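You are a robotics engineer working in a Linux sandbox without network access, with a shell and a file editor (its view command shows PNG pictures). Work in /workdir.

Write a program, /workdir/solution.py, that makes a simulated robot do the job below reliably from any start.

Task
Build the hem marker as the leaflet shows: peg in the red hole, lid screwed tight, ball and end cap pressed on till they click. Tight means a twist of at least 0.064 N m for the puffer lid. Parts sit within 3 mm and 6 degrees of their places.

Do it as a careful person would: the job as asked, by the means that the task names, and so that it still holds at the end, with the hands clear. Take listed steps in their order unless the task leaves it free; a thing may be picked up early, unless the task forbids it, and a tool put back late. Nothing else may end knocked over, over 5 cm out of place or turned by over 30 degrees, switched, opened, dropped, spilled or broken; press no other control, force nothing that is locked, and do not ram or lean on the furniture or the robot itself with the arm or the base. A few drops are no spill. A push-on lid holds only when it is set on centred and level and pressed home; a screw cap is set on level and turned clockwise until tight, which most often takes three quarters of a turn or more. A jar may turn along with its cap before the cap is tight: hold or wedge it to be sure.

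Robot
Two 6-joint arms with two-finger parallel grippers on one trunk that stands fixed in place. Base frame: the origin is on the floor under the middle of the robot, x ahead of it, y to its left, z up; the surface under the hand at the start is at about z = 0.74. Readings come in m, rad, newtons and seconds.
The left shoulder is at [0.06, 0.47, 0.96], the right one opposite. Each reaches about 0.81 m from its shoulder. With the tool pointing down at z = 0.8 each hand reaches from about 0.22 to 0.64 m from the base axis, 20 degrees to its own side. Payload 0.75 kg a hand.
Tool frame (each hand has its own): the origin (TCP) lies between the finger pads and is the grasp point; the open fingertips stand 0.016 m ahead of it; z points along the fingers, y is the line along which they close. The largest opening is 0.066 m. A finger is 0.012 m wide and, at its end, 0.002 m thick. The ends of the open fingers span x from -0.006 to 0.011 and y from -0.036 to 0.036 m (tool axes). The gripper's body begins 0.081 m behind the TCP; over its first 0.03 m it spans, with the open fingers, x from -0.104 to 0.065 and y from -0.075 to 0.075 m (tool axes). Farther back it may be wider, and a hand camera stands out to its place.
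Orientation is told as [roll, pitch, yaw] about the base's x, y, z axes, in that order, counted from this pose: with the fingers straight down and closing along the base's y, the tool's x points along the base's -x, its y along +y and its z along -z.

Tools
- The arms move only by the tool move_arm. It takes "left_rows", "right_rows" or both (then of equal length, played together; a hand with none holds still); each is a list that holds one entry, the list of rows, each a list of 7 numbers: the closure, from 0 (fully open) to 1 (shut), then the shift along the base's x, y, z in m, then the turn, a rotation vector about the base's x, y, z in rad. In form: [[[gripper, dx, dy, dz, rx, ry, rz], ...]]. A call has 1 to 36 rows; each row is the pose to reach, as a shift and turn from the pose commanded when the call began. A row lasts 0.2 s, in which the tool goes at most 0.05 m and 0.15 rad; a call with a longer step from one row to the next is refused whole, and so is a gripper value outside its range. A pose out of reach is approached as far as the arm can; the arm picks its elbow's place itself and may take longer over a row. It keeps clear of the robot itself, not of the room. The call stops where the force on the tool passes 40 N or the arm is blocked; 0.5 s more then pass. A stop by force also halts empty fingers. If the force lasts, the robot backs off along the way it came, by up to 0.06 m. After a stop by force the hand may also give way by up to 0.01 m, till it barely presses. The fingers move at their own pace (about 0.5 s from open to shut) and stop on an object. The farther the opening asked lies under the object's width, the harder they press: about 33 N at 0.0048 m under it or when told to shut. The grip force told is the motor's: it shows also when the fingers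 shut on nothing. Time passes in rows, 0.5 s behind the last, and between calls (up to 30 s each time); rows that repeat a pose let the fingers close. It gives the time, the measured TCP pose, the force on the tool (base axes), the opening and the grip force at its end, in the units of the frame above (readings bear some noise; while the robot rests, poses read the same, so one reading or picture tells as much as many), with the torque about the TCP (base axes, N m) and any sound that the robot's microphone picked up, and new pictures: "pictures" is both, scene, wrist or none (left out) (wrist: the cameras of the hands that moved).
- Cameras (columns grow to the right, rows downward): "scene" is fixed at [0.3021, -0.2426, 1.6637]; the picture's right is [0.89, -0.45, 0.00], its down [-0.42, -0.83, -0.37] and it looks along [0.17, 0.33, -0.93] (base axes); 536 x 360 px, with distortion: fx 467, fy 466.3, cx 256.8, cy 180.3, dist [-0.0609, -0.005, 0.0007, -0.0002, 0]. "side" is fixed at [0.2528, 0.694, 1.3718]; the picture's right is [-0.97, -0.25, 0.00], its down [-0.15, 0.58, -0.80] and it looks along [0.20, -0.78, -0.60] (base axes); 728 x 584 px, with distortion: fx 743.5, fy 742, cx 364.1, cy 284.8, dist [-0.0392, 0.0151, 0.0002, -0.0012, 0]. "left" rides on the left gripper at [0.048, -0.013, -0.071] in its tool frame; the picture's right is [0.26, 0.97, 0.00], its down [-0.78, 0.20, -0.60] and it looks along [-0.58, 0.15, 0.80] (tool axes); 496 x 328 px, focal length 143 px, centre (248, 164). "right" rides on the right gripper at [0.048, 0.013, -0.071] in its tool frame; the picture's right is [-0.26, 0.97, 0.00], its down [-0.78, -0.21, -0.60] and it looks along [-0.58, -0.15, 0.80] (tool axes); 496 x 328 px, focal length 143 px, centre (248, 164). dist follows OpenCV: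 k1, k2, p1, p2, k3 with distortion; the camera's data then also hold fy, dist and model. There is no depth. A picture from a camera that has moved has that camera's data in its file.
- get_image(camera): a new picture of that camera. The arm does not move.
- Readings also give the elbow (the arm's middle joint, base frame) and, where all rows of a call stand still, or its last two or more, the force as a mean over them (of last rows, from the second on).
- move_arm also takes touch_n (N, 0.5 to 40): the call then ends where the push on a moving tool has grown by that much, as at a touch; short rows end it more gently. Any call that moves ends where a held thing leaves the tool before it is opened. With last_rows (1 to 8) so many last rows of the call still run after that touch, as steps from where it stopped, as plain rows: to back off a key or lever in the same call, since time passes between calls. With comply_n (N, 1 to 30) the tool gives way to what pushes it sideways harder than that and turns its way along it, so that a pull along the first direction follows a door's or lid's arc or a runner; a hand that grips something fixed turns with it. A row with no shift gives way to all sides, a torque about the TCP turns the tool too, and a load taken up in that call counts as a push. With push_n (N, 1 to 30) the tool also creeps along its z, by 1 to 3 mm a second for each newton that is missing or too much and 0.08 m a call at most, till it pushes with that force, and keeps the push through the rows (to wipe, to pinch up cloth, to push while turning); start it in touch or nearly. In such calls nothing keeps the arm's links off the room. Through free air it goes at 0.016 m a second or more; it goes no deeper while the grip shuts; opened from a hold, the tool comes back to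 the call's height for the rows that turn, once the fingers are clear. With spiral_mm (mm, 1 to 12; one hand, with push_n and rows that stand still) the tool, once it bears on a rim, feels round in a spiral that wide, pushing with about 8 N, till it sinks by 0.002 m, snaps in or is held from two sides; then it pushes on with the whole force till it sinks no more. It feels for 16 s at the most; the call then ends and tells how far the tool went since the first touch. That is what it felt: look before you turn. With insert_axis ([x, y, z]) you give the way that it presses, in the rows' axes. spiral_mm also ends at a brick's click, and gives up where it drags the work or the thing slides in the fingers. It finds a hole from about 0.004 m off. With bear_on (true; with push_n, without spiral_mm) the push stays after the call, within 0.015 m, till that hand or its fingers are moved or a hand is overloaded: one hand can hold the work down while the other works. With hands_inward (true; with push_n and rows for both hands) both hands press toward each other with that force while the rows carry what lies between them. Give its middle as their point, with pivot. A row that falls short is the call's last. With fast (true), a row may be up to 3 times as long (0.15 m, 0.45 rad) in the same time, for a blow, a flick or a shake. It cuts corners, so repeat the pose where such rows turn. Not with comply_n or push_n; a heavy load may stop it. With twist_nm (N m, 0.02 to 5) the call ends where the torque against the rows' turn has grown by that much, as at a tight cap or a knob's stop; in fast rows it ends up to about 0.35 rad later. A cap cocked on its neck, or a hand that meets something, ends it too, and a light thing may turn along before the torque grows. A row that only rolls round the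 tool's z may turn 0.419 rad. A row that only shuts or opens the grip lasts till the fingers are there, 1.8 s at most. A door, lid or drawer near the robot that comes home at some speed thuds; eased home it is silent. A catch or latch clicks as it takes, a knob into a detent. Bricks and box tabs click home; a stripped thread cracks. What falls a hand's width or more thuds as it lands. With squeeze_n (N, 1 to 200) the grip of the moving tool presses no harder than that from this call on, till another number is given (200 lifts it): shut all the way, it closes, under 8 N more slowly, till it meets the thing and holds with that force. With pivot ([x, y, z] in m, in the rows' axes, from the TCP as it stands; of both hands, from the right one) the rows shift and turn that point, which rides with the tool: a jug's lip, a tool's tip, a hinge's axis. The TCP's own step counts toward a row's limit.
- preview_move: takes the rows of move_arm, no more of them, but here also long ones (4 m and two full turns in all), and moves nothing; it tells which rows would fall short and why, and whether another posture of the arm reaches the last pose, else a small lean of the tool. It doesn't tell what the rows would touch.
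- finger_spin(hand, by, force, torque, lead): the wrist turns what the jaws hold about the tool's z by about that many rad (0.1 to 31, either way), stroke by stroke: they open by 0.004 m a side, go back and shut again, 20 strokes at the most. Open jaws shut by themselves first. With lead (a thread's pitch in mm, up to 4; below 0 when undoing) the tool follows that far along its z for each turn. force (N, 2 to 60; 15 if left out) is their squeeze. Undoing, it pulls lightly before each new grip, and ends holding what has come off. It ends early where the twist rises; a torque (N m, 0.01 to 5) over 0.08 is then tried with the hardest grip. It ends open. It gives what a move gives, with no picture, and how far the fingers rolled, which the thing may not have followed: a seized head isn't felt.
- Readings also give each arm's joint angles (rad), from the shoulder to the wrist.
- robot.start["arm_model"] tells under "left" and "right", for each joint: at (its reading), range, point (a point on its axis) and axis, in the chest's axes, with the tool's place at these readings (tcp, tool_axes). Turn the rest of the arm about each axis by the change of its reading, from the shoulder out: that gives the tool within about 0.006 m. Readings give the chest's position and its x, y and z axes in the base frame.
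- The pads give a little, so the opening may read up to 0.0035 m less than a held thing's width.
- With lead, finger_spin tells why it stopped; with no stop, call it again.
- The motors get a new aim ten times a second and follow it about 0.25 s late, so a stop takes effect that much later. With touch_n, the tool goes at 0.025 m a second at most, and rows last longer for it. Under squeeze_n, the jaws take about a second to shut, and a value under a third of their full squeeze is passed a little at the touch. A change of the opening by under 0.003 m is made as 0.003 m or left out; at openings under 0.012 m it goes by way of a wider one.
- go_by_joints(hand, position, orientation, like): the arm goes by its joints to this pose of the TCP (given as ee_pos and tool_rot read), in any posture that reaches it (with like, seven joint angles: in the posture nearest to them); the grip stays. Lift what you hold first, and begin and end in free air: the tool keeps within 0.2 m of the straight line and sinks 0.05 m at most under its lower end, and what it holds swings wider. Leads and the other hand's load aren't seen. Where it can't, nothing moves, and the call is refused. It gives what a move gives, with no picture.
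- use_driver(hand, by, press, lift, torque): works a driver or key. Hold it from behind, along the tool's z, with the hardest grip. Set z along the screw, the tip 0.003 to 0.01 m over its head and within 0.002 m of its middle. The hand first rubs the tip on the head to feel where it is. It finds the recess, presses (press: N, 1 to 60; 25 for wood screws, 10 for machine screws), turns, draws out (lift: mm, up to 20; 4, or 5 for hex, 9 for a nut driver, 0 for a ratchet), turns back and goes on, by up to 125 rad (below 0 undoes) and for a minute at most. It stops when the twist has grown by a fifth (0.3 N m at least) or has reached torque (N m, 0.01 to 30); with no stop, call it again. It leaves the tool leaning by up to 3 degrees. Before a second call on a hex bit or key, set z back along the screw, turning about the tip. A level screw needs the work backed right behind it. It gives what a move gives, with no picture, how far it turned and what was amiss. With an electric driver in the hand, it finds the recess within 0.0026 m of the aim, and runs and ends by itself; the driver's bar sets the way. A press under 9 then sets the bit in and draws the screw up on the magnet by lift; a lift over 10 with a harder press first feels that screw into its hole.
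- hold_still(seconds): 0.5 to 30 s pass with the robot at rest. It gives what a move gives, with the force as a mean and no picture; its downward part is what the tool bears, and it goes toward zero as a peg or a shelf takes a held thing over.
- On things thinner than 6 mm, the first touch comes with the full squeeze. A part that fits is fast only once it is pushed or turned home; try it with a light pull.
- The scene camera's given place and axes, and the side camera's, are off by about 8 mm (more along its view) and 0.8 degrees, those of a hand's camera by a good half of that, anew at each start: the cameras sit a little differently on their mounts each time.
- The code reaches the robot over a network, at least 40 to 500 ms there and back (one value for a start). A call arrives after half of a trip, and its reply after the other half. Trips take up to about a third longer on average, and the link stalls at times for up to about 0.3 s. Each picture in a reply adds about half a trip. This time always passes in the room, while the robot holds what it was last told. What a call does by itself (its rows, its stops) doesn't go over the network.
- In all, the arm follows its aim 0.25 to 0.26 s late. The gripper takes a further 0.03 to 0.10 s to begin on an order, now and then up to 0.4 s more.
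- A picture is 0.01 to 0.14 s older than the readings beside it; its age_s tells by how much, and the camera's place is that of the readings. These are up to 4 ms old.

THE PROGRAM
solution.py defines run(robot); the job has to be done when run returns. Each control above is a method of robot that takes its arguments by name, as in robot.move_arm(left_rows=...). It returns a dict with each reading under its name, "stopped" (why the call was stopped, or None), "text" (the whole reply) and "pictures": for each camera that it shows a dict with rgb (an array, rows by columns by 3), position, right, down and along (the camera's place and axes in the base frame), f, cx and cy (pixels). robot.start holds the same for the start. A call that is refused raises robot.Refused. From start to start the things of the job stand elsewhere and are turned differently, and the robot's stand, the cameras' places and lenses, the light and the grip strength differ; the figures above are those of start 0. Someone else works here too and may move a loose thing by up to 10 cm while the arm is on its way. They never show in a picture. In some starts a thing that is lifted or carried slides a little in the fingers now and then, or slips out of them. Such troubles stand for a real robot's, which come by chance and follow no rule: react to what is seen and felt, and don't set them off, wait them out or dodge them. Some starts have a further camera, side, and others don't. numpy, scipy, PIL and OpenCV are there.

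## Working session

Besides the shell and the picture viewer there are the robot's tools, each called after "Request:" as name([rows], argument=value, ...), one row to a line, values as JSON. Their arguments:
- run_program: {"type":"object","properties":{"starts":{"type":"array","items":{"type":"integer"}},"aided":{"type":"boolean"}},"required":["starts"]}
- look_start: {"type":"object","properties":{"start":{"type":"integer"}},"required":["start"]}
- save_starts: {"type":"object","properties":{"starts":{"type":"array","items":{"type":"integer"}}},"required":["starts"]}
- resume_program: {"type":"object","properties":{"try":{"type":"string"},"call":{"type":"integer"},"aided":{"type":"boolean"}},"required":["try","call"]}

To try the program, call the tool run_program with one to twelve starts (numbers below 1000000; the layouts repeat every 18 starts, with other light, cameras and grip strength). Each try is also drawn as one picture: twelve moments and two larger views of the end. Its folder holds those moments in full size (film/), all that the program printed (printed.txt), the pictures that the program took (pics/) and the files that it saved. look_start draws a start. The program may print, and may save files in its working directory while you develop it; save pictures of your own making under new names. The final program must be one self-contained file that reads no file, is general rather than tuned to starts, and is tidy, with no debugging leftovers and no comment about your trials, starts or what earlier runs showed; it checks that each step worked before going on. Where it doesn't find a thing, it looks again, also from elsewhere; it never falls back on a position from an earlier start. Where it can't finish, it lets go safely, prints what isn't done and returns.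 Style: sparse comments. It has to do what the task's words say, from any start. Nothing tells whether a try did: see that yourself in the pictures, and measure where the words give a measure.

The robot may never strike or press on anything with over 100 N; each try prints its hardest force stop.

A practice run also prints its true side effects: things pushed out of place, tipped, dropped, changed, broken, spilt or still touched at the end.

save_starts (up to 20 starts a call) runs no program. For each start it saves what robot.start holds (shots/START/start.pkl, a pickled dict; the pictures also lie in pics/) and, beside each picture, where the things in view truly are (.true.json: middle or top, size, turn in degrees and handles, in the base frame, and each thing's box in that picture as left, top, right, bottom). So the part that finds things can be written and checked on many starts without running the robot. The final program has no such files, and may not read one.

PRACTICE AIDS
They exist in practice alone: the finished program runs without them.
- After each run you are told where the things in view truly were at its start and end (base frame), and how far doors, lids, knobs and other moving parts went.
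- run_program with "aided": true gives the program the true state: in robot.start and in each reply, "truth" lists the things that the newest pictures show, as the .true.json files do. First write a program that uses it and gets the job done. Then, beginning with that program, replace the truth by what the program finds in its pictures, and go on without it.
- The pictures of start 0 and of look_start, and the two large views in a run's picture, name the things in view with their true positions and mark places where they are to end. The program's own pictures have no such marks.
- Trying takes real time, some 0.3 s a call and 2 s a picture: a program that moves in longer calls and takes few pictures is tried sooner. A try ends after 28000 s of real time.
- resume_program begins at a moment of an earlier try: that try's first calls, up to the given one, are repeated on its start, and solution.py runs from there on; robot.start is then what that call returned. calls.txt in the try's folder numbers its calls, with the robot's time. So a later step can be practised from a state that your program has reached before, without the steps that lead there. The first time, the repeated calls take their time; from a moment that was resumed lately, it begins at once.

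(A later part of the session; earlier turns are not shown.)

Request:
run_program(starts=[61,62,64,67,69,70,55,56,58,71,54,66], aided=true)

```text
start 61: the program ran to its end; ended at 1294 s after 537 calls; force stops 0; side effects: none; picture: runs/026_start61/film.png
truly, at the start (base frame, m): marker foot middle [0.479, 0.07, 0.76], turned 178.0 degrees; marker rule middle [0.334, -0.039, 0.76], turned -168.0 degrees; height peg middle [0.507, 0.279, 0.761], turned 164.0 degrees; marker slider middle [0.4, 0.206, 0.761], turned -47.0 degrees; chalk puffer middle [0.479, -0.211, 0.762], turned 85.0 degrees; chalk cartridge middle [0.396, -0.003, 0.762], turned -45.0 degrees; puffer lid middle [0.617, -0.208, 0.754], turned 139.0 degrees; puffer ball middle [0.409, -0.075, 0.759], turned -12.0 degrees; end cap middle [0.528, -0.052, 0.748], turned 156.0 degrees; rule rest middle [0.333, -0.035, 0.747], turned -78.0 degrees; largest tulle tier middle [0.48, -0.41, 0.796], turned 90.0 degrees; neck ruff middle [0.295, -0.395, 0.745], turned 90.0 degrees; hem marker leaflet middle [0.678, 0.069, 0.873], turned -90.0 degrees; model bodice middle [0.284, -0.495, 0.78], turned -90.0 degrees
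truly, at the end (base frame, m): marker foot middle [0.479, 0.069, 0.76], turned 178.0 degrees; marker rule middle [0.498, 0.068, 0.845], turned 178.0 degrees; height peg middle [0.499, 0.072, 0.82], turned 178.0 degrees; marker slider middle [0.467, 0.069, 0.843], turned 178.0 degrees; chalk puffer middle [0.429, 0.07, 0.846], turned 178.0 degrees; chalk cartridge middle [0.438, 0.068, 0.854], turned -37.0 degrees; puffer lid middle [0.438, 0.069, 0.875], turned 107.0 degrees; puffer ball middle [0.437, 0.068, 0.906], turned 119.0 degrees; end cap middle [0.496, 0.067, 0.944], turned -167.0 degrees; model bodice middle [0.284, -0.495, 0.78], turned -90.0 degrees; satin sash middle [0.28, -0.58, 0.754], turned 90.0 degrees; neck finial middle [0.355, -0.555, 0.753], turned 90.0 degrees; neck ruff middle [0.295, -0.395, 0.745], turned 90.0 degrees; largest tulle tier middle [0.48, -0.41, 0.796], turned 90.0 degrees; large tulle tier middle [0.49, -0.595, 0.786], turned 90.0 degrees; model form foot middle [0.35, -0.755, 0.756], turned -90.0 degrees
the puffer is not where it was
the hem marker is built

start 62: the program ran to its end; ended at 1625 s after 606 calls; force stops 0; side effects: none; picture: runs/026_start62/film.png
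truly, at the start (base frame, m): marker foot middle [0.536, 0.037, 0.76], turned 165.0 degrees; marker rule middle [0.407, 0.121, 0.76], turned 179.0 degrees; height peg middle [0.467, 0.129, 0.761], turned -5.0 degrees; marker slider middle [0.495, 0.227, 0.761], turned 83.0 degrees; chalk puffer middle [0.471, -0.169, 0.762], turned 1.0 degrees; chalk cartridge middle [0.451, -0.071, 0.762], turned 167.0 degrees; puffer lid middle [0.583, 0.157, 0.754], turned -122.0 degrees; puffer ball middle [0.578, -0.108, 0.759], turned -119.0 degrees; end cap middle [0.577, 0.265, 0.748], turned 110.0 degrees; rule rest middle [0.408, 0.125, 0.747], turned -91.0 degrees; neck ruff middle [0.345, -0.345, 0.745], turned 90.0 degrees; largest tulle tier middle [0.53, -0.36, 0.796], turned 90.0 degrees; model bodice middle [0.334, -0.445, 0.78], turned -90.0 degrees
truly, at the end (base frame, m): marker foot middle [0.514, 0.062, 0.76], turned -170.0 degrees; marker rule middle [0.533, 0.065, 0.845], turned -170.0 degrees; height peg middle [0.533, 0.069, 0.82], turned 7.0 degrees; marker slider middle [0.502, 0.059, 0.843], turned -170.0 degrees; chalk puffer middle [0.465, 0.052, 0.846], turned -170.0 degrees; chalk cartridge middle [0.475, 0.053, 0.854], turned 177.0 degrees; puffer lid middle [0.475, 0.053, 0.875], turned -159.0 degrees; puffer ball middle [0.474, 0.052, 0.906], turned -166.0 degrees; end cap middle [0.532, 0.063, 0.944], turned 83.0 degrees; model bodice middle [0.334, -0.445, 0.78], turned -90.0 degrees; satin sash middle [0.33, -0.53, 0.754], turned 90.0 degrees; neck finial middle [0.405, -0.505, 0.753], turned 90.0 degrees; neck ruff middle [0.345, -0.345, 0.745], turned 90.0 degrees; large tulle tier middle [0.54, -0.545, 0.786], turned 90.0 degrees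; largest tulle tier middle [0.53, -0.36, 0.796], turned 90.0 degrees; model form foot middle [0.4, -0.705, 0.756], turned -90.0 degrees
truly, parts that move: door lever turns from 0 (shut) to 40 (open) degrees: -0 at the start, -0 to -0 on the way, -0 at the end
the hem marker is built

start 64: the program ran to its end; ended at 1497 s after 573 calls; force stops 0; side effects: none; picture: runs/026_start64/film.png
truly, at the start (base frame, m): marker foot middle [0.521, -0.088, 0.76], turned -88.0 degrees; marker rule middle [0.332, -0.098, 0.76], turned -180.0 degrees; height peg middle [0.478, 0.056, 0.761], turned -164.0 degrees; marker slider middle [0.447, 0.165, 0.761], turned 95.0 degrees; chalk puffer middle [0.538, 0.089, 0.762], turned 65.0 degrees; chalk cartridge middle [0.417, 0.002, 0.762], turned -103.0 degrees; puffer lid middle [0.404, -0.044, 0.754], turned -91.0 degrees; puffer ball middle [0.392, -0.219, 0.759], turned -27.0 degrees; end cap middle [0.424, -0.154, 0.748], turned 176.0 degrees; rule rest middle [0.332, -0.094, 0.747], turned -90.0 degrees; hem marker leaflet middle [0.682, -0.065, 0.873], turned -90.0 degrees; largest tulle tier middle [0.48, -0.51, 0.796], turned 90.0 degrees; neck ruff middle [0.295, -0.495, 0.745], turned 90.0 degrees
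truly, at the end (base frame, m): marker foot middle [0.496, -0.145, 0.76], turned -117.0 degrees; marker rule middle [0.506, -0.129, 0.845], turned -117.0 degrees; height peg middle [0.502, -0.127, 0.82], turned -114.0 degrees; marker slider middle [0.492, -0.157, 0.843], turned -117.0 degrees; chalk puffer middle [0.475, -0.19, 0.846], turned -117.0 degrees; chalk cartridge middle [0.479, -0.182, 0.855], turned 153.0 degrees; puffer lid middle [0.48, -0.182, 0.875], turned -100.0 degrees; puffer ball middle [0.48, -0.183, 0.906], turned 153.0 degrees; end cap middle [0.506, -0.131, 0.944], turned -77.0 degrees; model bodice middle [0.284, -0.595, 0.78], turned -90.0 degrees; neck ruff middle [0.295, -0.495, 0.745], turned 90.0 degrees; largest tulle tier middle [0.48, -0.51, 0.796], turned 90.0 degrees; neck finial middle [0.355, -0.655, 0.753], turned 90.0 degrees; satin sash middle [0.28, -0.68, 0.754], turned 90.0 degrees; large tulle tier middle [0.49, -0.695, 0.786], turned 90.0 degrees
the hem marker is built

start 67: the program ran to its end; ended at 1410 s after 587 calls; force stops 0; side effects: none; picture: runs/026_start67/film.png
truly, at the start (base frame, m): marker foot middle [0.466, -0.092, 0.76], turned -85.0 degrees; marker rule middle [0.335, -0.069, 0.76], turned 173.0 degrees; height peg middle [0.355, 0.159, 0.761], turned -46.0 degrees; marker slider middle [0.462, 0.184, 0.761], turned 11.0 degrees; chalk puffer middle [0.371, -0.216, 0.762], turned -51.0 degrees; chalk cartridge middle [0.511, -0.244, 0.762], turned 162.0 degrees; puffer lid middle [0.454, -0.213, 0.754], turned -93.0 degrees; puffer ball middle [0.376, -0.305, 0.759], turned 130.0 degrees; end cap middle [0.393, 0.017, 0.748], turned 40.0 degrees; rule rest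 middle [0.336, -0.065, 0.747], turned -97.0 degrees; neck ruff middle [0.295, -0.445, 0.745], turned 90.0 degrees; largest tulle tier middle [0.48, -0.46, 0.796], turned 90.0 degrees; hem marker leaflet middle [0.648, 0.052, 0.873], turned -90.0 degrees; model bodice middle [0.284, -0.545, 0.78], turned -90.0 degrees; neck finial middle [0.355, -0.605, 0.753], turned 90.0 degrees
truly, at the end (base frame, m): marker foot middle [0.49, -0.111, 0.76], turned -86.0 degrees; marker rule middle [0.49, -0.092, 0.845], turned -86.0 degrees; height peg middle [0.486, -0.092, 0.82], turned 89.0 degrees; marker slider middle [0.492, -0.123, 0.843], turned -86.0 degrees; chalk puffer middle [0.495, -0.161, 0.846], turned -86.0 degrees; chalk cartridge middle [0.494, -0.152, 0.854], turned 88.0 degrees; puffer lid middle [0.495, -0.151, 0.875], turned -41.0 degrees; puffer ball middle [0.495, -0.152, 0.906], turned 93.0 degrees; end cap middle [0.491, -0.093, 0.944], turned 82.0 degrees; model bodice middle [0.284, -0.545, 0.78], turned -90.0 degrees; neck ruff middle [0.295, -0.445, 0.745], turned 90.0 degrees; neck finial middle [0.355, -0.605, 0.753], turned 90.0 degrees; satin sash middle [0.28, -0.63, 0.754], turned 90.0 degrees; largest tulle tier middle [0.48, -0.46, 0.796], turned 90.0 degrees; large tulle tier middle [0.49, -0.645, 0.786], turned 90.0 degrees; model form foot middle [0.35, -0.805, 0.756], turned -90.0 degrees
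truly, parts that move: door lever turns from 0 (shut) to 40 (open) degrees: -0 at the start, -0 to -0 on the way, -0 at the end; door turns from 0 (shut) to 100 (open) degrees: 0 at the start, 0 to 0 on the way, 0 at the end
the foot is not where it was
the hem marker is built

start 69: the program ran to its end; ended at 1434 s after 588 calls; force stops 0; side effects: none; picture: runs/026_start69/film.png
truly, at the start (base frame, m): marker foot middle [0.57, 0.053, 0.76], turned -85.0 degrees; marker rule middle [0.432, 0.055, 0.76], turned 167.0 degrees; height peg middle [0.593, -0.08, 0.761], turned 37.0 degrees; marker slider middle [0.543, 0.189, 0.761], turned 177.0 degrees; chalk puffer middle [0.431, 0.294, 0.762], turned -73.0 degrees; chalk cartridge middle [0.364, -0.11, 0.762], turned -77.0 degrees; puffer lid middle [0.404, 0.212, 0.754], turned 164.0 degrees; puffer ball middle [0.46, -0.093, 0.759], turned 150.0 degrees; end cap middle [0.593, 0.301, 0.748], turned -2.0 degrees; rule rest middle [0.433, 0.059, 0.747], turned -103.0 degrees; neck ruff middle [0.345, -0.345, 0.745], turned 90.0 degrees; largest tulle tier middle [0.53, -0.36, 0.796], turned 90.0 degrees; model bodice middle [0.334, -0.445, 0.78], turned -90.0 degrees; hem marker leaflet middle [0.732, 0.085, 0.873], turned -90.0 degrees
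truly, at the end (base frame, m): marker foot middle [0.507, 0.025, 0.76], turned -102.0 degrees; marker rule middle [0.512, 0.043, 0.845], turned -102.0 degrees; height peg middle [0.508, 0.044, 0.82], turned 78.0 degrees; marker slider middle [0.506, 0.013, 0.843], turned -102.0 degrees; chalk puffer middle [0.498, -0.024, 0.846], turned -102.0 degrees; chalk cartridge middle [0.502, -0.014, 0.854], turned -24.0 degrees; puffer lid middle [0.501, -0.015, 0.875], turned 114.0 degrees; puffer ball middle [0.501, -0.016, 0.906], turned 122.0 degrees; end cap middle [0.513, 0.042, 0.944], turned -101.0 degrees; model bodice middle [0.334, -0.445, 0.78], turned -90.0 degrees; satin sash middle [0.33, -0.53, 0.754], turned 90.0 degrees; neck finial middle [0.405, -0.505, 0.753], turned 90.0 degrees; neck ruff middle [0.345, -0.345, 0.745], turned 90.0 degrees; large tulle tier middle [0.54, -0.545, 0.786], turned 90.0 degrees; largest tulle tier middle [0.53, -0.36, 0.796], turned 90.0 degrees; model form foot middle [0.4, -0.705, 0.756], turned -90.0 degrees
truly, parts that move: door lever turns from 0 (shut) to 40 (open) degrees: -0 at the start, -0 to -0 on the way, -0 at the end
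the peg is not where it was
the hem marker is built

start 70: the program ran to its end; ended at 1485 s after 579 calls; force stops 0; side effects: none; picture: runs/026_start70/film.png
truly, at the start (base frame, m): marker foot middle [0.545, -0.113, 0.76], turned -66.0 degrees; marker rule middle [0.407, -0.077, 0.76], turned 178.0 degrees; height peg middle [0.423, 0.102, 0.761], turned 47.0 degrees; marker slider middle [0.527, 0.102, 0.761], turned 133.0 degrees; chalk puffer middle [0.453, -0.305, 0.762], turned -80.0 degrees; chalk cartridge middle [0.452, -0.085, 0.762], turned 90.0 degrees; puffer lid middle [0.571, -0.258, 0.754], turned -18.0 degrees; puffer ball middle [0.645, -0.312, 0.759], turned 156.0 degrees; end cap middle [0.457, -0.001, 0.748], turned -162.0 degrees; neck ruff middle [0.345, -0.495, 0.745], turned 90.0 degrees; rule rest middle [0.407, -0.073, 0.747], turned -92.0 degrees; largest tulle tier middle [0.53, -0.51, 0.796], turned 90.0 degrees; model bodice middle [0.334, -0.595, 0.78], turned -90.0 degrees; neck finial middle [0.405, -0.655, 0.753], turned 90.0 degrees; satin sash middle [0.33, -0.68, 0.754], turned 90.0 degrees
truly, at the end (base frame, m): marker foot middle [0.515, -0.159, 0.76], turned -99.0 degrees; marker rule middle [0.518, -0.14, 0.845], turned -99.0 degrees; height peg middle [0.515, -0.139, 0.82], turned 80.0 degrees; marker slider middle [0.514, -0.171, 0.843], turned -99.0 degrees; chalk puffer middle [0.509, -0.209, 0.846], turned -99.0 degrees; chalk cartridge middle [0.511, -0.199, 0.854], turned 153.0 degrees; puffer lid middle [0.511, -0.199, 0.875], turned -38.0 degrees; puffer ball middle [0.511, -0.2, 0.906], turned 160.0 degrees; end cap middle [0.519, -0.142, 0.944], turned -151.0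 degrees; model bodice middle [0.334, -0.595, 0.78], turned -90.0 degrees; neck ruff middle [0.345, -0.495, 0.745], turned 90.0 degrees; satin sash middle [0.33, -0.68, 0.754], turned 90.0 degrees; largest tulle tier middle [0.53, -0.51, 0.796], turned 90.0 degrees; neck finial middle [0.405, -0.655, 0.753], turned 90.0 degrees; large tulle tier middle [0.54, -0.695, 0.786], turned 90.0 degrees
truly, parts that move: door lever turns from 0 (shut) to 40 (open) degrees: -0 at the start, -0 to -0 on the way, -0 at the end; door turns from 0 (shut) to 100 (open) degrees: 0 at the start, 0 to 0 on the way, 0 at the end
the hem marker is built

start 55: the program ran to its end; ended at 1624 s after 589 calls; force stops 0; side effects: none; picture: runs/026_start55/film.png
truly, at the start (base frame, m): marker foot middle [0.484, 0.044, 0.76], turned -60.0 degrees; marker rule middle [0.324, 0.098, 0.76], turned -180.0 degrees; height peg middle [0.393, 0.273, 0.761], turned 26.0 degrees; marker slider middle [0.469, 0.193, 0.761], turned -35.0 degrees; chalk puffer middle [0.421, -0.131, 0.762], turned 152.0 degrees; chalk cartridge middle [0.505, -0.085, 0.762], turned 79.0 degrees; puffer lid middle [0.515, -0.216, 0.754], turned -175.0 degrees; puffer ball middle [0.444, -0.213, 0.759], turned 161.0 degrees; end cap middle [0.355, -0.109, 0.748], turned -77.0 degrees; rule rest middle [0.324, 0.102, 0.747], turned -90.0 degrees; neck ruff middle [0.295, -0.395, 0.745], turned 90.0 degrees; hem marker leaflet middle [0.67, 0.027, 0.873], turned -90.0 degrees; largest tulle tier middle [0.48, -0.41, 0.796], turned 90.0 degrees; model bodice middle [0.284, -0.495, 0.78], turned -90.0 degrees
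truly, at the end (base frame, m): marker foot middle [0.477, 0.024, 0.76], turned -100.0 degrees; marker rule middle [0.481, 0.042, 0.845], turned -100.0 degrees; height peg middle [0.477, 0.043, 0.82], turned -82.0 degrees; marker slider middle [0.476, 0.011, 0.843], turned -100.0 degrees; chalk puffer middle [0.47, -0.026, 0.846], turned -100.0 degrees; chalk cartridge middle [0.472, -0.017, 0.854], turned 76.0 degrees; puffer lid middle [0.472, -0.016, 0.875], turned 98.0 degrees; puffer ball middle [0.473, -0.017, 0.906], turned 109.0 degrees; end cap middle [0.482, 0.04, 0.944], turned -136.0 degrees; model bodice middle [0.284, -0.495, 0.78], turned -90.0 degrees; satin sash middle [0.28, -0.58, 0.754], turned 90.0 degrees; neck finial middle [0.355, -0.555, 0.753], turned 90.0 degrees; neck ruff middle [0.295, -0.395, 0.745], turned 90.0 degrees; largest tulle tier middle [0.48, -0.41, 0.796], turned 90.0 degrees; large tulle tier middle [0.49, -0.595, 0.786], turned 90.0 degrees; model form foot middle [0.35, -0.755, 0.756], turned -90.0 degrees
truly, parts that move: door lever turns from 0 (shut) to 40 (open) degrees: -0 at the start, -0 to -0 on the way, -0 at the end
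the hem marker is built

start 56: the program ran to its end; ended at 1327 s after 556 calls; force stops 0; side effects: none; picture: runs/026_start56/film.png
truly, at the start (base frame, m): marker foot middle [0.482, 0.087, 0.76], turned -107.0 degrees; marker rule middle [0.327, 0.002, 0.76], turned -175.0 degrees; height peg middle [0.409, 0.191, 0.761], turned -67.0 degrees; marker slider middle [0.473, 0.246, 0.761], turned 116.0 degrees; chalk puffer middle [0.349, -0.185, 0.762], turned -25.0 degrees; chalk cartridge middle [0.427, -0.226, 0.762], turned 79.0 degrees; puffer lid middle [0.543, -0.033, 0.754], turned 116.0 degrees; puffer ball middle [0.4, -0.098, 0.759], turned 49.0 degrees; end cap middle [0.497, -0.144, 0.748], turned 81.0 degrees; rule rest middle [0.327, 0.006, 0.747], turned -85.0 degrees; hem marker leaflet middle [0.677, 0.091, 0.873], turned -89.0 degrees; neck ruff middle [0.295, -0.395, 0.745], turned 90.0 degrees; largest tulle tier middle [0.48, -0.41, 0.796], turned 90.0 degrees; model bodice middle [0.284, -0.495, 0.78], turned -90.0 degrees
truly, at the end (base frame, m): marker foot middle [0.442, 0.069, 0.76], turned -159.0 degrees; marker rule middle [0.46, 0.075, 0.845], turned -159.0 degrees; height peg middle [0.459, 0.079, 0.82], turned 24.0 degrees; marker slider middle [0.431, 0.063, 0.843], turned -159.0 degrees; chalk puffer middle [0.396, 0.05, 0.846], turned -159.0 degrees; chalk cartridge middle [0.405, 0.052, 0.854], turned -170.0 degrees; puffer lid middle [0.405, 0.053, 0.875], turned 132.0 degrees; puffer ball middle [0.404, 0.052, 0.906], turned 111.0 degrees; end cap middle [0.459, 0.073, 0.944], turned 122.0 degrees; model bodice middle [0.284, -0.495, 0.78], turned -90.0 degrees; satin sash middle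 [0.28, -0.58, 0.754], turned 90.0 degrees; neck finial middle [0.355, -0.555, 0.753], turned 90.0 degrees; neck ruff middle [0.295, -0.395, 0.745], turned 90.0 degrees; largest tulle tier middle [0.48, -0.41, 0.796], turned 90.0 degrees; large tulle tier middle [0.49, -0.595, 0.786], turned 90.0 degrees; model form foot middle [0.35, -0.755, 0.756], turned -90.0 degrees
the foot is not where it was
the hem marker is built

start 58: the program ran to its end; ended at 1473 s after 611 calls; force stops 0; side effects: none; picture: runs/026_start58/film.png
truly, at the start (base frame, m): marker foot middle [0.48, 0.117, 0.76], turned 10.0 degrees; marker rule middle [0.363, -0.016, 0.76], turned -180.0 degrees; height peg middle [0.531, 0.224, 0.761], turned 34.0 degrees; marker slider middle [0.387, 0.247, 0.761], turned 163.0 degrees; chalk puffer middle [0.487, -0.183, 0.762], turned 120.0 degrees; chalk cartridge middle [0.452, -0.094, 0.762], turned 157.0 degrees; puffer lid middle [0.508, -0.106, 0.754], turned 177.0 degrees; puffer ball middle [0.501, -0.001, 0.759], turned 59.0 degrees; end cap middle [0.376, 0.169, 0.748], turned 27.0 degrees; rule rest middle [0.363, -0.012, 0.747], turned -90.0 degrees; hem marker leaflet middle [0.67, 0.032, 0.873], turned -89.0 degrees; neck ruff middle [0.295, -0.395, 0.745], turned 90.0 degrees; largest tulle tier middle [0.48, -0.41, 0.796], turned 90.0 degrees
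truly, at the end (base frame, m): marker foot middle [0.46, 0.118, 0.76], turned -162.0 degrees; marker rule middle [0.478, 0.123, 0.845], turned -162.0 degrees; height peg middle [0.478, 0.127, 0.82], turned 19.0 degrees; marker slider middle [0.449, 0.113, 0.843], turned -162.0 degrees; chalk puffer middle [0.413, 0.101, 0.846], turned -162.0 degrees; chalk cartridge middle [0.422, 0.104, 0.854], turned 134.0 degrees; puffer lid middle [0.422, 0.104, 0.875], turned -102.0 degrees; puffer ball middle [0.422, 0.103, 0.906], turned 149.0 degrees; end cap middle [0.477, 0.122, 0.944], turned 157.0 degrees; model bodice middle [0.284, -0.495, 0.78], turned -90.0 degrees; satin sash middle [0.28, -0.58, 0.754], turned 90.0 degrees; neck finial middle [0.355, -0.555, 0.753], turned 90.0 degrees; neck ruff middle [0.295, -0.395, 0.745], turned 90.0 degrees; largest tulle tier middle [0.48, -0.41, 0.796], turned 90.0 degrees; large tulle tier middle [0.49, -0.595, 0.786], turned 90.0 degrees; model form foot middle [0.35, -0.755, 0.756], turned -90.0 degrees
truly, parts that move: door lever turns from 0 (shut) to 40 (open) degrees: -0 at the start, -0 to -0 on the way, -0 at the end
the hem marker is built

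start 71: the program ran to its end; ended at 1540 s after 634 calls; force stops 0; side effects: none; picture: runs/026_start71/film.png
truly, at the start (base frame, m): marker foot middle [0.523, 0.07, 0.76], turned -94.0 degrees; marker rule middle [0.404, 0.174, 0.76], turned 153.0 degrees; height peg middle [0.37, 0.322, 0.761], turned -95.0 degrees; marker slider middle [0.559, 0.304, 0.761], turned 61.0 degrees; chalk puffer middle [0.573, -0.135, 0.762], turned 95.0 degrees; chalk cartridge middle [0.535, -0.076, 0.762], turned -72.0 degrees; puffer lid middle [0.474, -0.068, 0.754], turned -58.0 degrees; puffer ball middle [0.397, -0.035, 0.759], turned 140.0 degrees; end cap middle [0.57, 0.206, 0.748], turned 53.0 degrees; rule rest middle [0.406, 0.177, 0.747], turned -117.0 degrees; neck ruff middle [0.345, -0.345, 0.745], turned 90.0 degrees; largest tulle tier middle [0.53, -0.36, 0.796], turned 90.0 degrees; hem marker leaflet middle [0.719, 0.114, 0.873], turned -87.0 degrees; model bodice middle [0.334, -0.445, 0.78], turned -90.0 degrees
truly, at the end (base frame, m): marker foot middle [0.462, 0.062, 0.76], turned -173.0 degrees; marker rule middle [0.48, 0.063, 0.845], turned -173.0 degrees; height peg middle [0.481, 0.067, 0.82], turned 5.0 degrees; marker slider middle [0.449, 0.059, 0.843], turned -173.0 degrees; chalk puffer middle [0.412, 0.054, 0.846], turned -173.0 degrees; chalk cartridge middle [0.421, 0.055, 0.854], turned -35.0 degrees; puffer lid middle [0.422, 0.055, 0.875], turned -90.0 degrees; puffer ball middle [0.421, 0.054, 0.906], turned 148.0 degrees; end cap middle [0.479, 0.062, 0.944], turned 105.0 degrees; model bodice middle [0.334, -0.445, 0.78], turned -90.0 degrees; satin sash middle [0.33, -0.53, 0.754], turned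 90.0 degrees; neck finial middle [0.405, -0.505, 0.753], turned 90.0 degrees; neck ruff middle [0.345, -0.345, 0.745], turned 90.0 degrees; large tulle tier middle [0.54, -0.545, 0.786], turned 90.0 degrees; largest tulle tier middle [0.53, -0.36, 0.796], turned 90.0 degrees; model form foot middle [0.4, -0.705, 0.756], turned -90.0 degrees
truly, parts that move: door lever turns from 0 (shut) to 40 (open) degrees: -0 at the start, -0 to -0 on the way, -0 at the end
the rule does not go in
the ball is not where it was
the hem marker is built

start 54: the program ran to its end; ended at 1600 s after 665 calls; force stops 0; side effects: none; picture: runs/026_start54/film.png
truly, at the start (base frame, m): marker foot middle [0.58, 0.006, 0.76], turned 53.0 degrees; marker rule middle [0.462, 0.04, 0.76], turned 177.0 degrees; height peg middle [0.415, 0.131, 0.761], turned -68.0 degrees; marker slider middle [0.492, 0.254, 0.761], turned 103.0 degrees; chalk puffer middle [0.538, -0.156, 0.762], turned 80.0 degrees; chalk cartridge middle [0.595, -0.197, 0.762], turned -84.0 degrees; puffer lid middle [0.455, -0.163, 0.754], turned -57.0 degrees; puffer ball middle [0.624, -0.123, 0.759], turned 22.0 degrees; end cap middle [0.641, 0.141, 0.748], turned 65.0 degrees; rule rest middle [0.463, 0.044, 0.747], turned -93.0 degrees; neck ruff middle [0.395, -0.395, 0.745], turned 90.0 degrees
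truly, at the end (base frame, m): marker foot middle [0.56, 0.069, 0.76], turned 176.0 degrees; marker rule middle [0.578, 0.067, 0.845], turned 176.0 degrees; height peg middle [0.579, 0.071, 0.82], turned -4.0 degrees; marker slider middle [0.547, 0.069, 0.843], turned 176.0 degrees; chalk puffer middle [0.509, 0.071, 0.846], turned 176.0 degrees; chalk cartridge middle [0.519, 0.07, 0.854], turned -54.0 degrees; puffer lid middle [0.519, 0.07, 0.875], turned 7.0 degrees; puffer ball middle [0.518, 0.069, 0.906], turned 126.0 degrees; end cap middle [0.577, 0.066, 0.944], turned 108.0 degrees; model bodice middle [0.384, -0.495, 0.78], turned -90.0 degrees; satin sash middle [0.38, -0.58, 0.754], turned 90.0 degrees; neck ruff middle [0.395, -0.395, 0.745], turned 90.0 degrees; neck finial middle [0.455, -0.555, 0.753], turned 90.0 degrees; largest tulle tier middle [0.58, -0.41, 0.796], turned 90.0 degrees; large tulle tier middle [0.59, -0.595, 0.786], turned 90.0 degrees; model form foot middle [0.45, -0.755, 0.756], turned -90.0 degrees
truly, parts that move: door lever turns from 0 (shut) to 40 (open) degrees: -0 at the start, -0 to -0 on the way, -0 at the end
the hem marker is built

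start 66: the program ran to its end; ended at 1846 s after 853 calls; force stops 0; side effects: none; picture: runs/026_start66/film.png
truly, at the start (base frame, m): marker foot middle [0.541, 0.113, 0.76], turned 11.0 degrees; marker rule middle [0.429, 0.125, 0.76], turned -179.0 degrees; height peg middle [0.354, 0.151, 0.761], turned 2.0 degrees; marker slider middle [0.539, 0.219, 0.761], turned -20.0 degrees; chalk puffer middle [0.542, -0.056, 0.762], turned 125.0 degrees; chalk cartridge middle [0.418, -0.163, 0.762], turned -39.0 degrees; puffer lid middle [0.438, -0.075, 0.754], turned 66.0 degrees; puffer ball middle [0.587, -0.149, 0.759], turned -94.0 degrees; end cap middle [0.597, 0.286, 0.748], turned 66.0 degrees; rule rest middle [0.429, 0.129, 0.747], turned -89.0 degrees; neck ruff middle [0.345, -0.345, 0.745], turned 90.0 degrees; largest tulle tier middle [0.53, -0.36, 0.796], turned 90.0 degrees; model bodice middle [0.334, -0.445, 0.78], turned -90.0 degrees
truly, at the end (base frame, m): marker foot middle [0.524, 0.137, 0.76], turned -101.0 degrees; marker rule middle [0.529, 0.155, 0.845], turned -101.0 degrees; height peg middle [0.525, 0.156, 0.82], turned 76.0 degrees; marker slider middle [0.523, 0.125, 0.843], turned -101.0 degrees; chalk puffer middle [0.516, 0.088, 0.846], turned -101.0 degrees; chalk cartridge middle [0.519, 0.097, 0.854], turned -96.0 degrees; puffer lid middle [0.518, 0.097, 0.875], turned 101.0 degrees; puffer ball middle [0.519, 0.096, 0.906], turned 124.0 degrees; end cap middle [0.53, 0.154, 0.944], turned 100.0 degrees; model bodice middle [0.334, -0.445, 0.78], turned -90.0 degrees; satin sash middle [0.33, -0.53, 0.754], turned 90.0 degrees; neck finial middle [0.405, -0.505, 0.753], turned 90.0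 degrees; neck ruff middle [0.345, -0.345, 0.745], turned 90.0 degrees; large tulle tier middle [0.54, -0.545, 0.786], turned 90.0 degrees; model form foot middle [0.4, -0.705, 0.756], turned -90.0 degrees; largest tulle tier middle [0.53, -0.36, 0.796], turned 90.0 degrees
no way to take the puffer
the puffer is not where it was
the hem marker is built
```

```bash
cd /workdir && ls && wc -l src/*.py && ls runs | tail -15 && cat dev/build.py && cat dev/lg.sh
```

```text
dev
old
pics
runs
shots
solution.py
src
start0
v
   238 src/a_geometry.py
   176 src/b_shapes.py
   247 src/c_vision.py
    90 src/d_kinematics.py
   229 src/e_belief.py
   118 src/f_arm.py
   122 src/g_planning.py
   393 src/h_workshop.py
   247 src/i_choices.py
   247 src/j_skills.py
   233 src/k_fitting.py
  2340 total
024_start50
024_start53
025_start40
026_start54
026_start55
026_start56
026_start58
026_start61
026_start62
026_start64
026_start66
026_start67
026_start69
026_start70
026_start71
import glob,sys,os
mods=sys.argv[1] if len(sys.argv)>1 else None
src=''.join(open(f).read() for f in sorted(glob.glob('/workdir/src/*.py')) if not mods or mods=='all' or os.path.basename(f)[0] in mods)
for extra in sys.argv[2:]: src+='\n\n'+open(extra).read()
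open('/workdir/solution.py','w').write(src); print(src.count('\n'),'lines')
#!/bin/bash
# lg.sh RUN [grep -v pattern]
cat /workdir/runs/$1/dev.txt | sed -E 's/([0-9])\.( |\])/\1\2/g; s/  +/ /g; s/\[ /[/g; s/ \]/]/g; s/-0([] ])/0\1/g' | grep -v -E "${2:-^STATE}" | cut -c1-${3:-200}
```

```bash
cd /workdir && for r in runs/026_*; do echo "== $r"; grep -i "stroke" $r/dev.txt | tail -5 | cut -c1-220; done
```

```text
== runs/026_start54
505    stroke left 241 74/74 out 1.7 tq 90 w29.4 lid [520  71 876] y174 t1 | foo [560  69 760] y176 t0
511    stroke left 166 74/74 out 1.5 tq 70 w29.4 lid [519  73 875] y100 t2 | foo [560  69 760] y176 t0
531    stroke left 91 74/74 out 0.9 tq 120 w29.4 lid [520  70 875] y25 t1 | foo [560  69 760] y176 t0
537    stroke left 16 28/74 out 0.6 tq 210 w29.4 lid [521  72 876] y3 t2 | foo [560  69 760] y176 t0
538    stroke left -12 41/74 out 0.5 tq 220 w28.9 lid [521  75 876] y1 t1 | foo [560  69 760] y176 t0
== runs/026_start55
416    stroke left 270 89/90 out 1.8 tq -10 w29.0 lid [470 -16 877] y-78 t1 | foo [477  24 760] y-100 t0
439    stroke left 180 89/90 out 1.3 tq 70 w29.0 lid [470 -16 876] y-168 t1 | foo [477  24 760] y-100 t0
445    stroke left 90 89/90 out 0.9 tq 180 w29.0 lid [468 -15 876] y104 t1 | foo [477  24 760] y-100 t0
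468    stroke left 1 13/90 out 0.6 tq 230 w29.4 lid [468 -15 875] y93 t2 | foo [477  24 760] y-100 t0
469    stroke left -12 26/90 out 0.6 tq 220 w29.0 lid [466 -16 875] y93 t3 | foo [477  24 760] y-100 t0
== runs/026_start56
416    stroke left 271 74/74 out 1.9 tq 0 w29.1 lid [406  54 877] y-31 t1 | foo [442  69 760] y-159 t0
422    stroke left 196 74/74 out 1.5 tq 50 w29.4 lid [405  54 876] y-106 t1 | foo [442  69 760] y-159 t0
443    stroke left 121 74/74 out 1.2 tq 10 w29.4 lid [404  55 875] y180 t1 | foo [442  69 760] y-159 t0
449    stroke left 47 59/74 out 0.6 tq 200 w29.4 lid [405  55 875] y128 t2 | foo [442  69 760] y-159 t0
450    stroke left -12 72/74 out 0.3 tq 310 w28.5 lid [405  54 875] y128 t3 | foo [442  69 760] y-159 t0
== runs/026_start58
450    stroke left 255 104/105 out 1.9 tq 40 w29.5 lid [422 104 875] y48 t2 | foo [460 119 760] y-162 t0
470    stroke left 150 74/74 out 1.0 tq 80 w29.5 lid [422 105 875] y-27 t2 | foo [460 119 760] y-162 t0
476    stroke left 75 74/74 out 0.6 tq 170 w29.5 lid [422 105 875] y-101 t2 | foo [460 119 760] y-162 t0
496    stroke left 0 8/105 out 0.1 tq -60 w29.1 lid [422 108 876] y-106 t2 | foo [460 119 760] y-162 t0
498    stroke left -7 26/105 out 0.1 tq 190 w29.1 lid [423 108 876] y-107 t2 | foo [460 119 760] y-162 t0
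== runs/026_start61
395    stroke left 271 89/90 out 2.2 tq 50 w29.3 lid [439  69 876] y-70 t1 | foo [479  69 760] y178 t0
401    stroke left 181 89/90 out 1.7 tq 90 w29.3 lid [439  71 876] y-160 t1 | foo [479  69 760] y178 t0
422    stroke left 91 59/59 out 1.0 tq 30 w29.3 lid [439  71 875] y140 t1 | foo [479  69 760] y178 t0
428    stroke left 31 44/59 out 0.6 tq 220 w29.3 lid [440  73 876] y101 t1 | foo [479  69 760] y178 t0
429    stroke left -12 56/59 out 0.4 tq 250 w28.9 lid [440  74 876] y101 t1 | foo [479  69 760] y178 t0
== runs/026_start62
477    stroke left -72 25/90 out 0.7 tq 110 w28.7 lid [475  54 875] y-122 t1 | foo [514  62 760] y-170 t0
478    stroke left -85 38/90 out 0.7 tq 50 w28.7 lid [475  55 875] y-135 t1 | foo [514  62 760] y-170 t0
479    stroke left -98 51/90 out 0.7 tq 130 w28.7 lid [475  56 875] y-148 t1 | foo [514  62 760] y-170 t0
480    stroke left -111 64/90 out 0.7 tq 200 w28.7 lid [475  56 875] y-161 t1 | foo [514  62 760] y-170 t0
481    stroke left -124 77/90 out 0.7 tq 280 w29.0 lid [476  58 876] y-165 t2 | foo [514  62 760] y-170 t0
== runs/026_start64
414    stroke left 286 75/74 out 1.9 tq 100 w29.0 lid [ 487 -189  876] y120 t2 | foo [ 499 -151  760] y-111 t0
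436    stroke left 211 119/119 out 1.6 tq 40 w28.8 lid [ 484 -189  876] y-1 t2 | foo [ 499 -151  760] y-111 t0
442    stroke left 91 104/119 out 1.0 tq 70 w28.8 lid [ 482 -187  876] y-98 t1 | foo [ 499 -151  760] y-111 t0
443    stroke left -12 116/119 out 0.5 tq 260 w29.1 lid [ 482 -187  876] y-100 t1 | foo [ 499 -151  760] y-111 t0
444    stroke left -25 119/119 out 0.5 tq 270 w29.3 lid [ 483 -188  876] y-100 t2 | foo [ 499 -151  760] y-111 t0
== runs/026_start66
670    stroke left 117 30/29 out 1.0 tq 110 w29.0 lid [517  98 876] y-163 t2 | foo [524 137 760] y-101 t0
676    stroke left 86 30/29 out 1.0 tq 80 w28.6 lid [517  97 875] y168 t2 | foo [524 137 760] y-101 t0
695    stroke left 56 30/29 out 0.7 tq 100 w29.0 lid [519  97 875] y138 t2 | foo [524 137 760] y-101 t0
701    stroke left 26 30/29 out 0.8 tq 190 w29.3 lid [517  97 875] y108 t2 | foo [524 137 760] y-101 t0
720    stroke left -4 13/29 out 0.4 tq 270 w29.4 lid [517  98 875] y97 t2 | foo [524 137 760] y-101 t0
== runs/026_start67
413    stroke left 211 59/59 out 1.4 tq 70 w29.3 lid [ 493 -151  876] y110 t2 | foo [ 490 -111  760] y-86 t0
433    stroke left 152 74/74 out 1.0 tq 70 w28.6 lid [ 495 -150  876] y35 t2 | foo [ 490 -111  760] y-86 t0
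439    stroke left 77 74/74 out 0.8 tq 130 w28.6 lid [ 494 -149  876] y-38 t1 | foo [ 490 -111  760] y-86 t0
459    stroke left 3 15/90 out 0.3 tq 260 w29.1 lid [ 493 -150  875] y-45 t2 | foo [ 490 -111  760] y-86 t0
460    stroke left -12 28/90 out 0.3 tq 260 w29.3 lid [ 492 -151  875] y-46 t2 | foo [ 490 -111  760] y-86 t0
== runs/026_start69
416    stroke left 271 89/90 out 2.3 tq 110 w29.1 lid [501 -16 876] y-64 t4 | foo [507  25 760] y-102 t0
439    stroke left 181 59/59 out 1.3 tq 90 w28.8 lid [498 -14 876] y-124 t1 | foo [507  25 760] y-102 t0
445    stroke left 121 59/59 out 1.1 tq 80 w29.4 lid [498 -13 875] y176 t1 | foo [507  25 760] y-102 t0
468    stroke left 61 73/74 out 0.6 tq 80 w28.8 lid [498 -13 875] y109 t2 | foo [507  25 760] y-102 t0
470    stroke left -11 74/74 out 0.3 tq 260 w28.6 lid [497 -13 875] y109 t2 | foo [507  25 760] y-102 t0
== runs/026_start70
400    stroke left 286 74/74 out 1.8 tq 50 w29.2 lid [ 511 -198  876] y174 t2 | foo [ 514 -159  760] y-99 t0
421    stroke left 211 104/105 out 1.8 tq 80 w29.2 lid [ 509 -198  876] y69 t2 | foo [ 514 -159  760] y-99 t0
427    stroke left 106 104/105 out 1.3 tq 160 w28.9 lid [ 509 -198  875] y-34 t2 | foo [ 514 -159  760] y-99 t0
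448    stroke left 1 14/59 out 0.5 tq 230 w29.2 lid [ 509 -198  875] y-42 t2 | foo [ 514 -159  760] y-99 t0
449    stroke left -12 27/59 out 0.4 tq 240 w29.2 lid [ 510 -199  875] y-41 t3 | foo [ 514 -159  760] y-99 t0
== runs/026_start71
469    stroke left 271 89/90 out 2.1 tq 70 w29.4 lid [422  54 876] y95 t3 | foo [462  62 760] y-173 t0
490    stroke left 182 74/74 out 1.2 tq 50 w28.6 lid [422  56 876] y20 t2 | foo [462  62 760] y-173 t0
496    stroke left 107 74/74 out 0.7 tq 70 w28.6 lid [422  58 875] y-54 t2 | foo [462  62 760] y-173 t0
516    stroke left 33 45/105 out 0.8 tq 240 w28.9 lid [423  57 875] y-94 t2 | foo [462  62 760] y-173 t0
517    stroke left -12 58/105 out 0.6 tq 190 w29.4 lid [422  59 875] y-96 t2 | foo [462  62 760] y-173 t0
```

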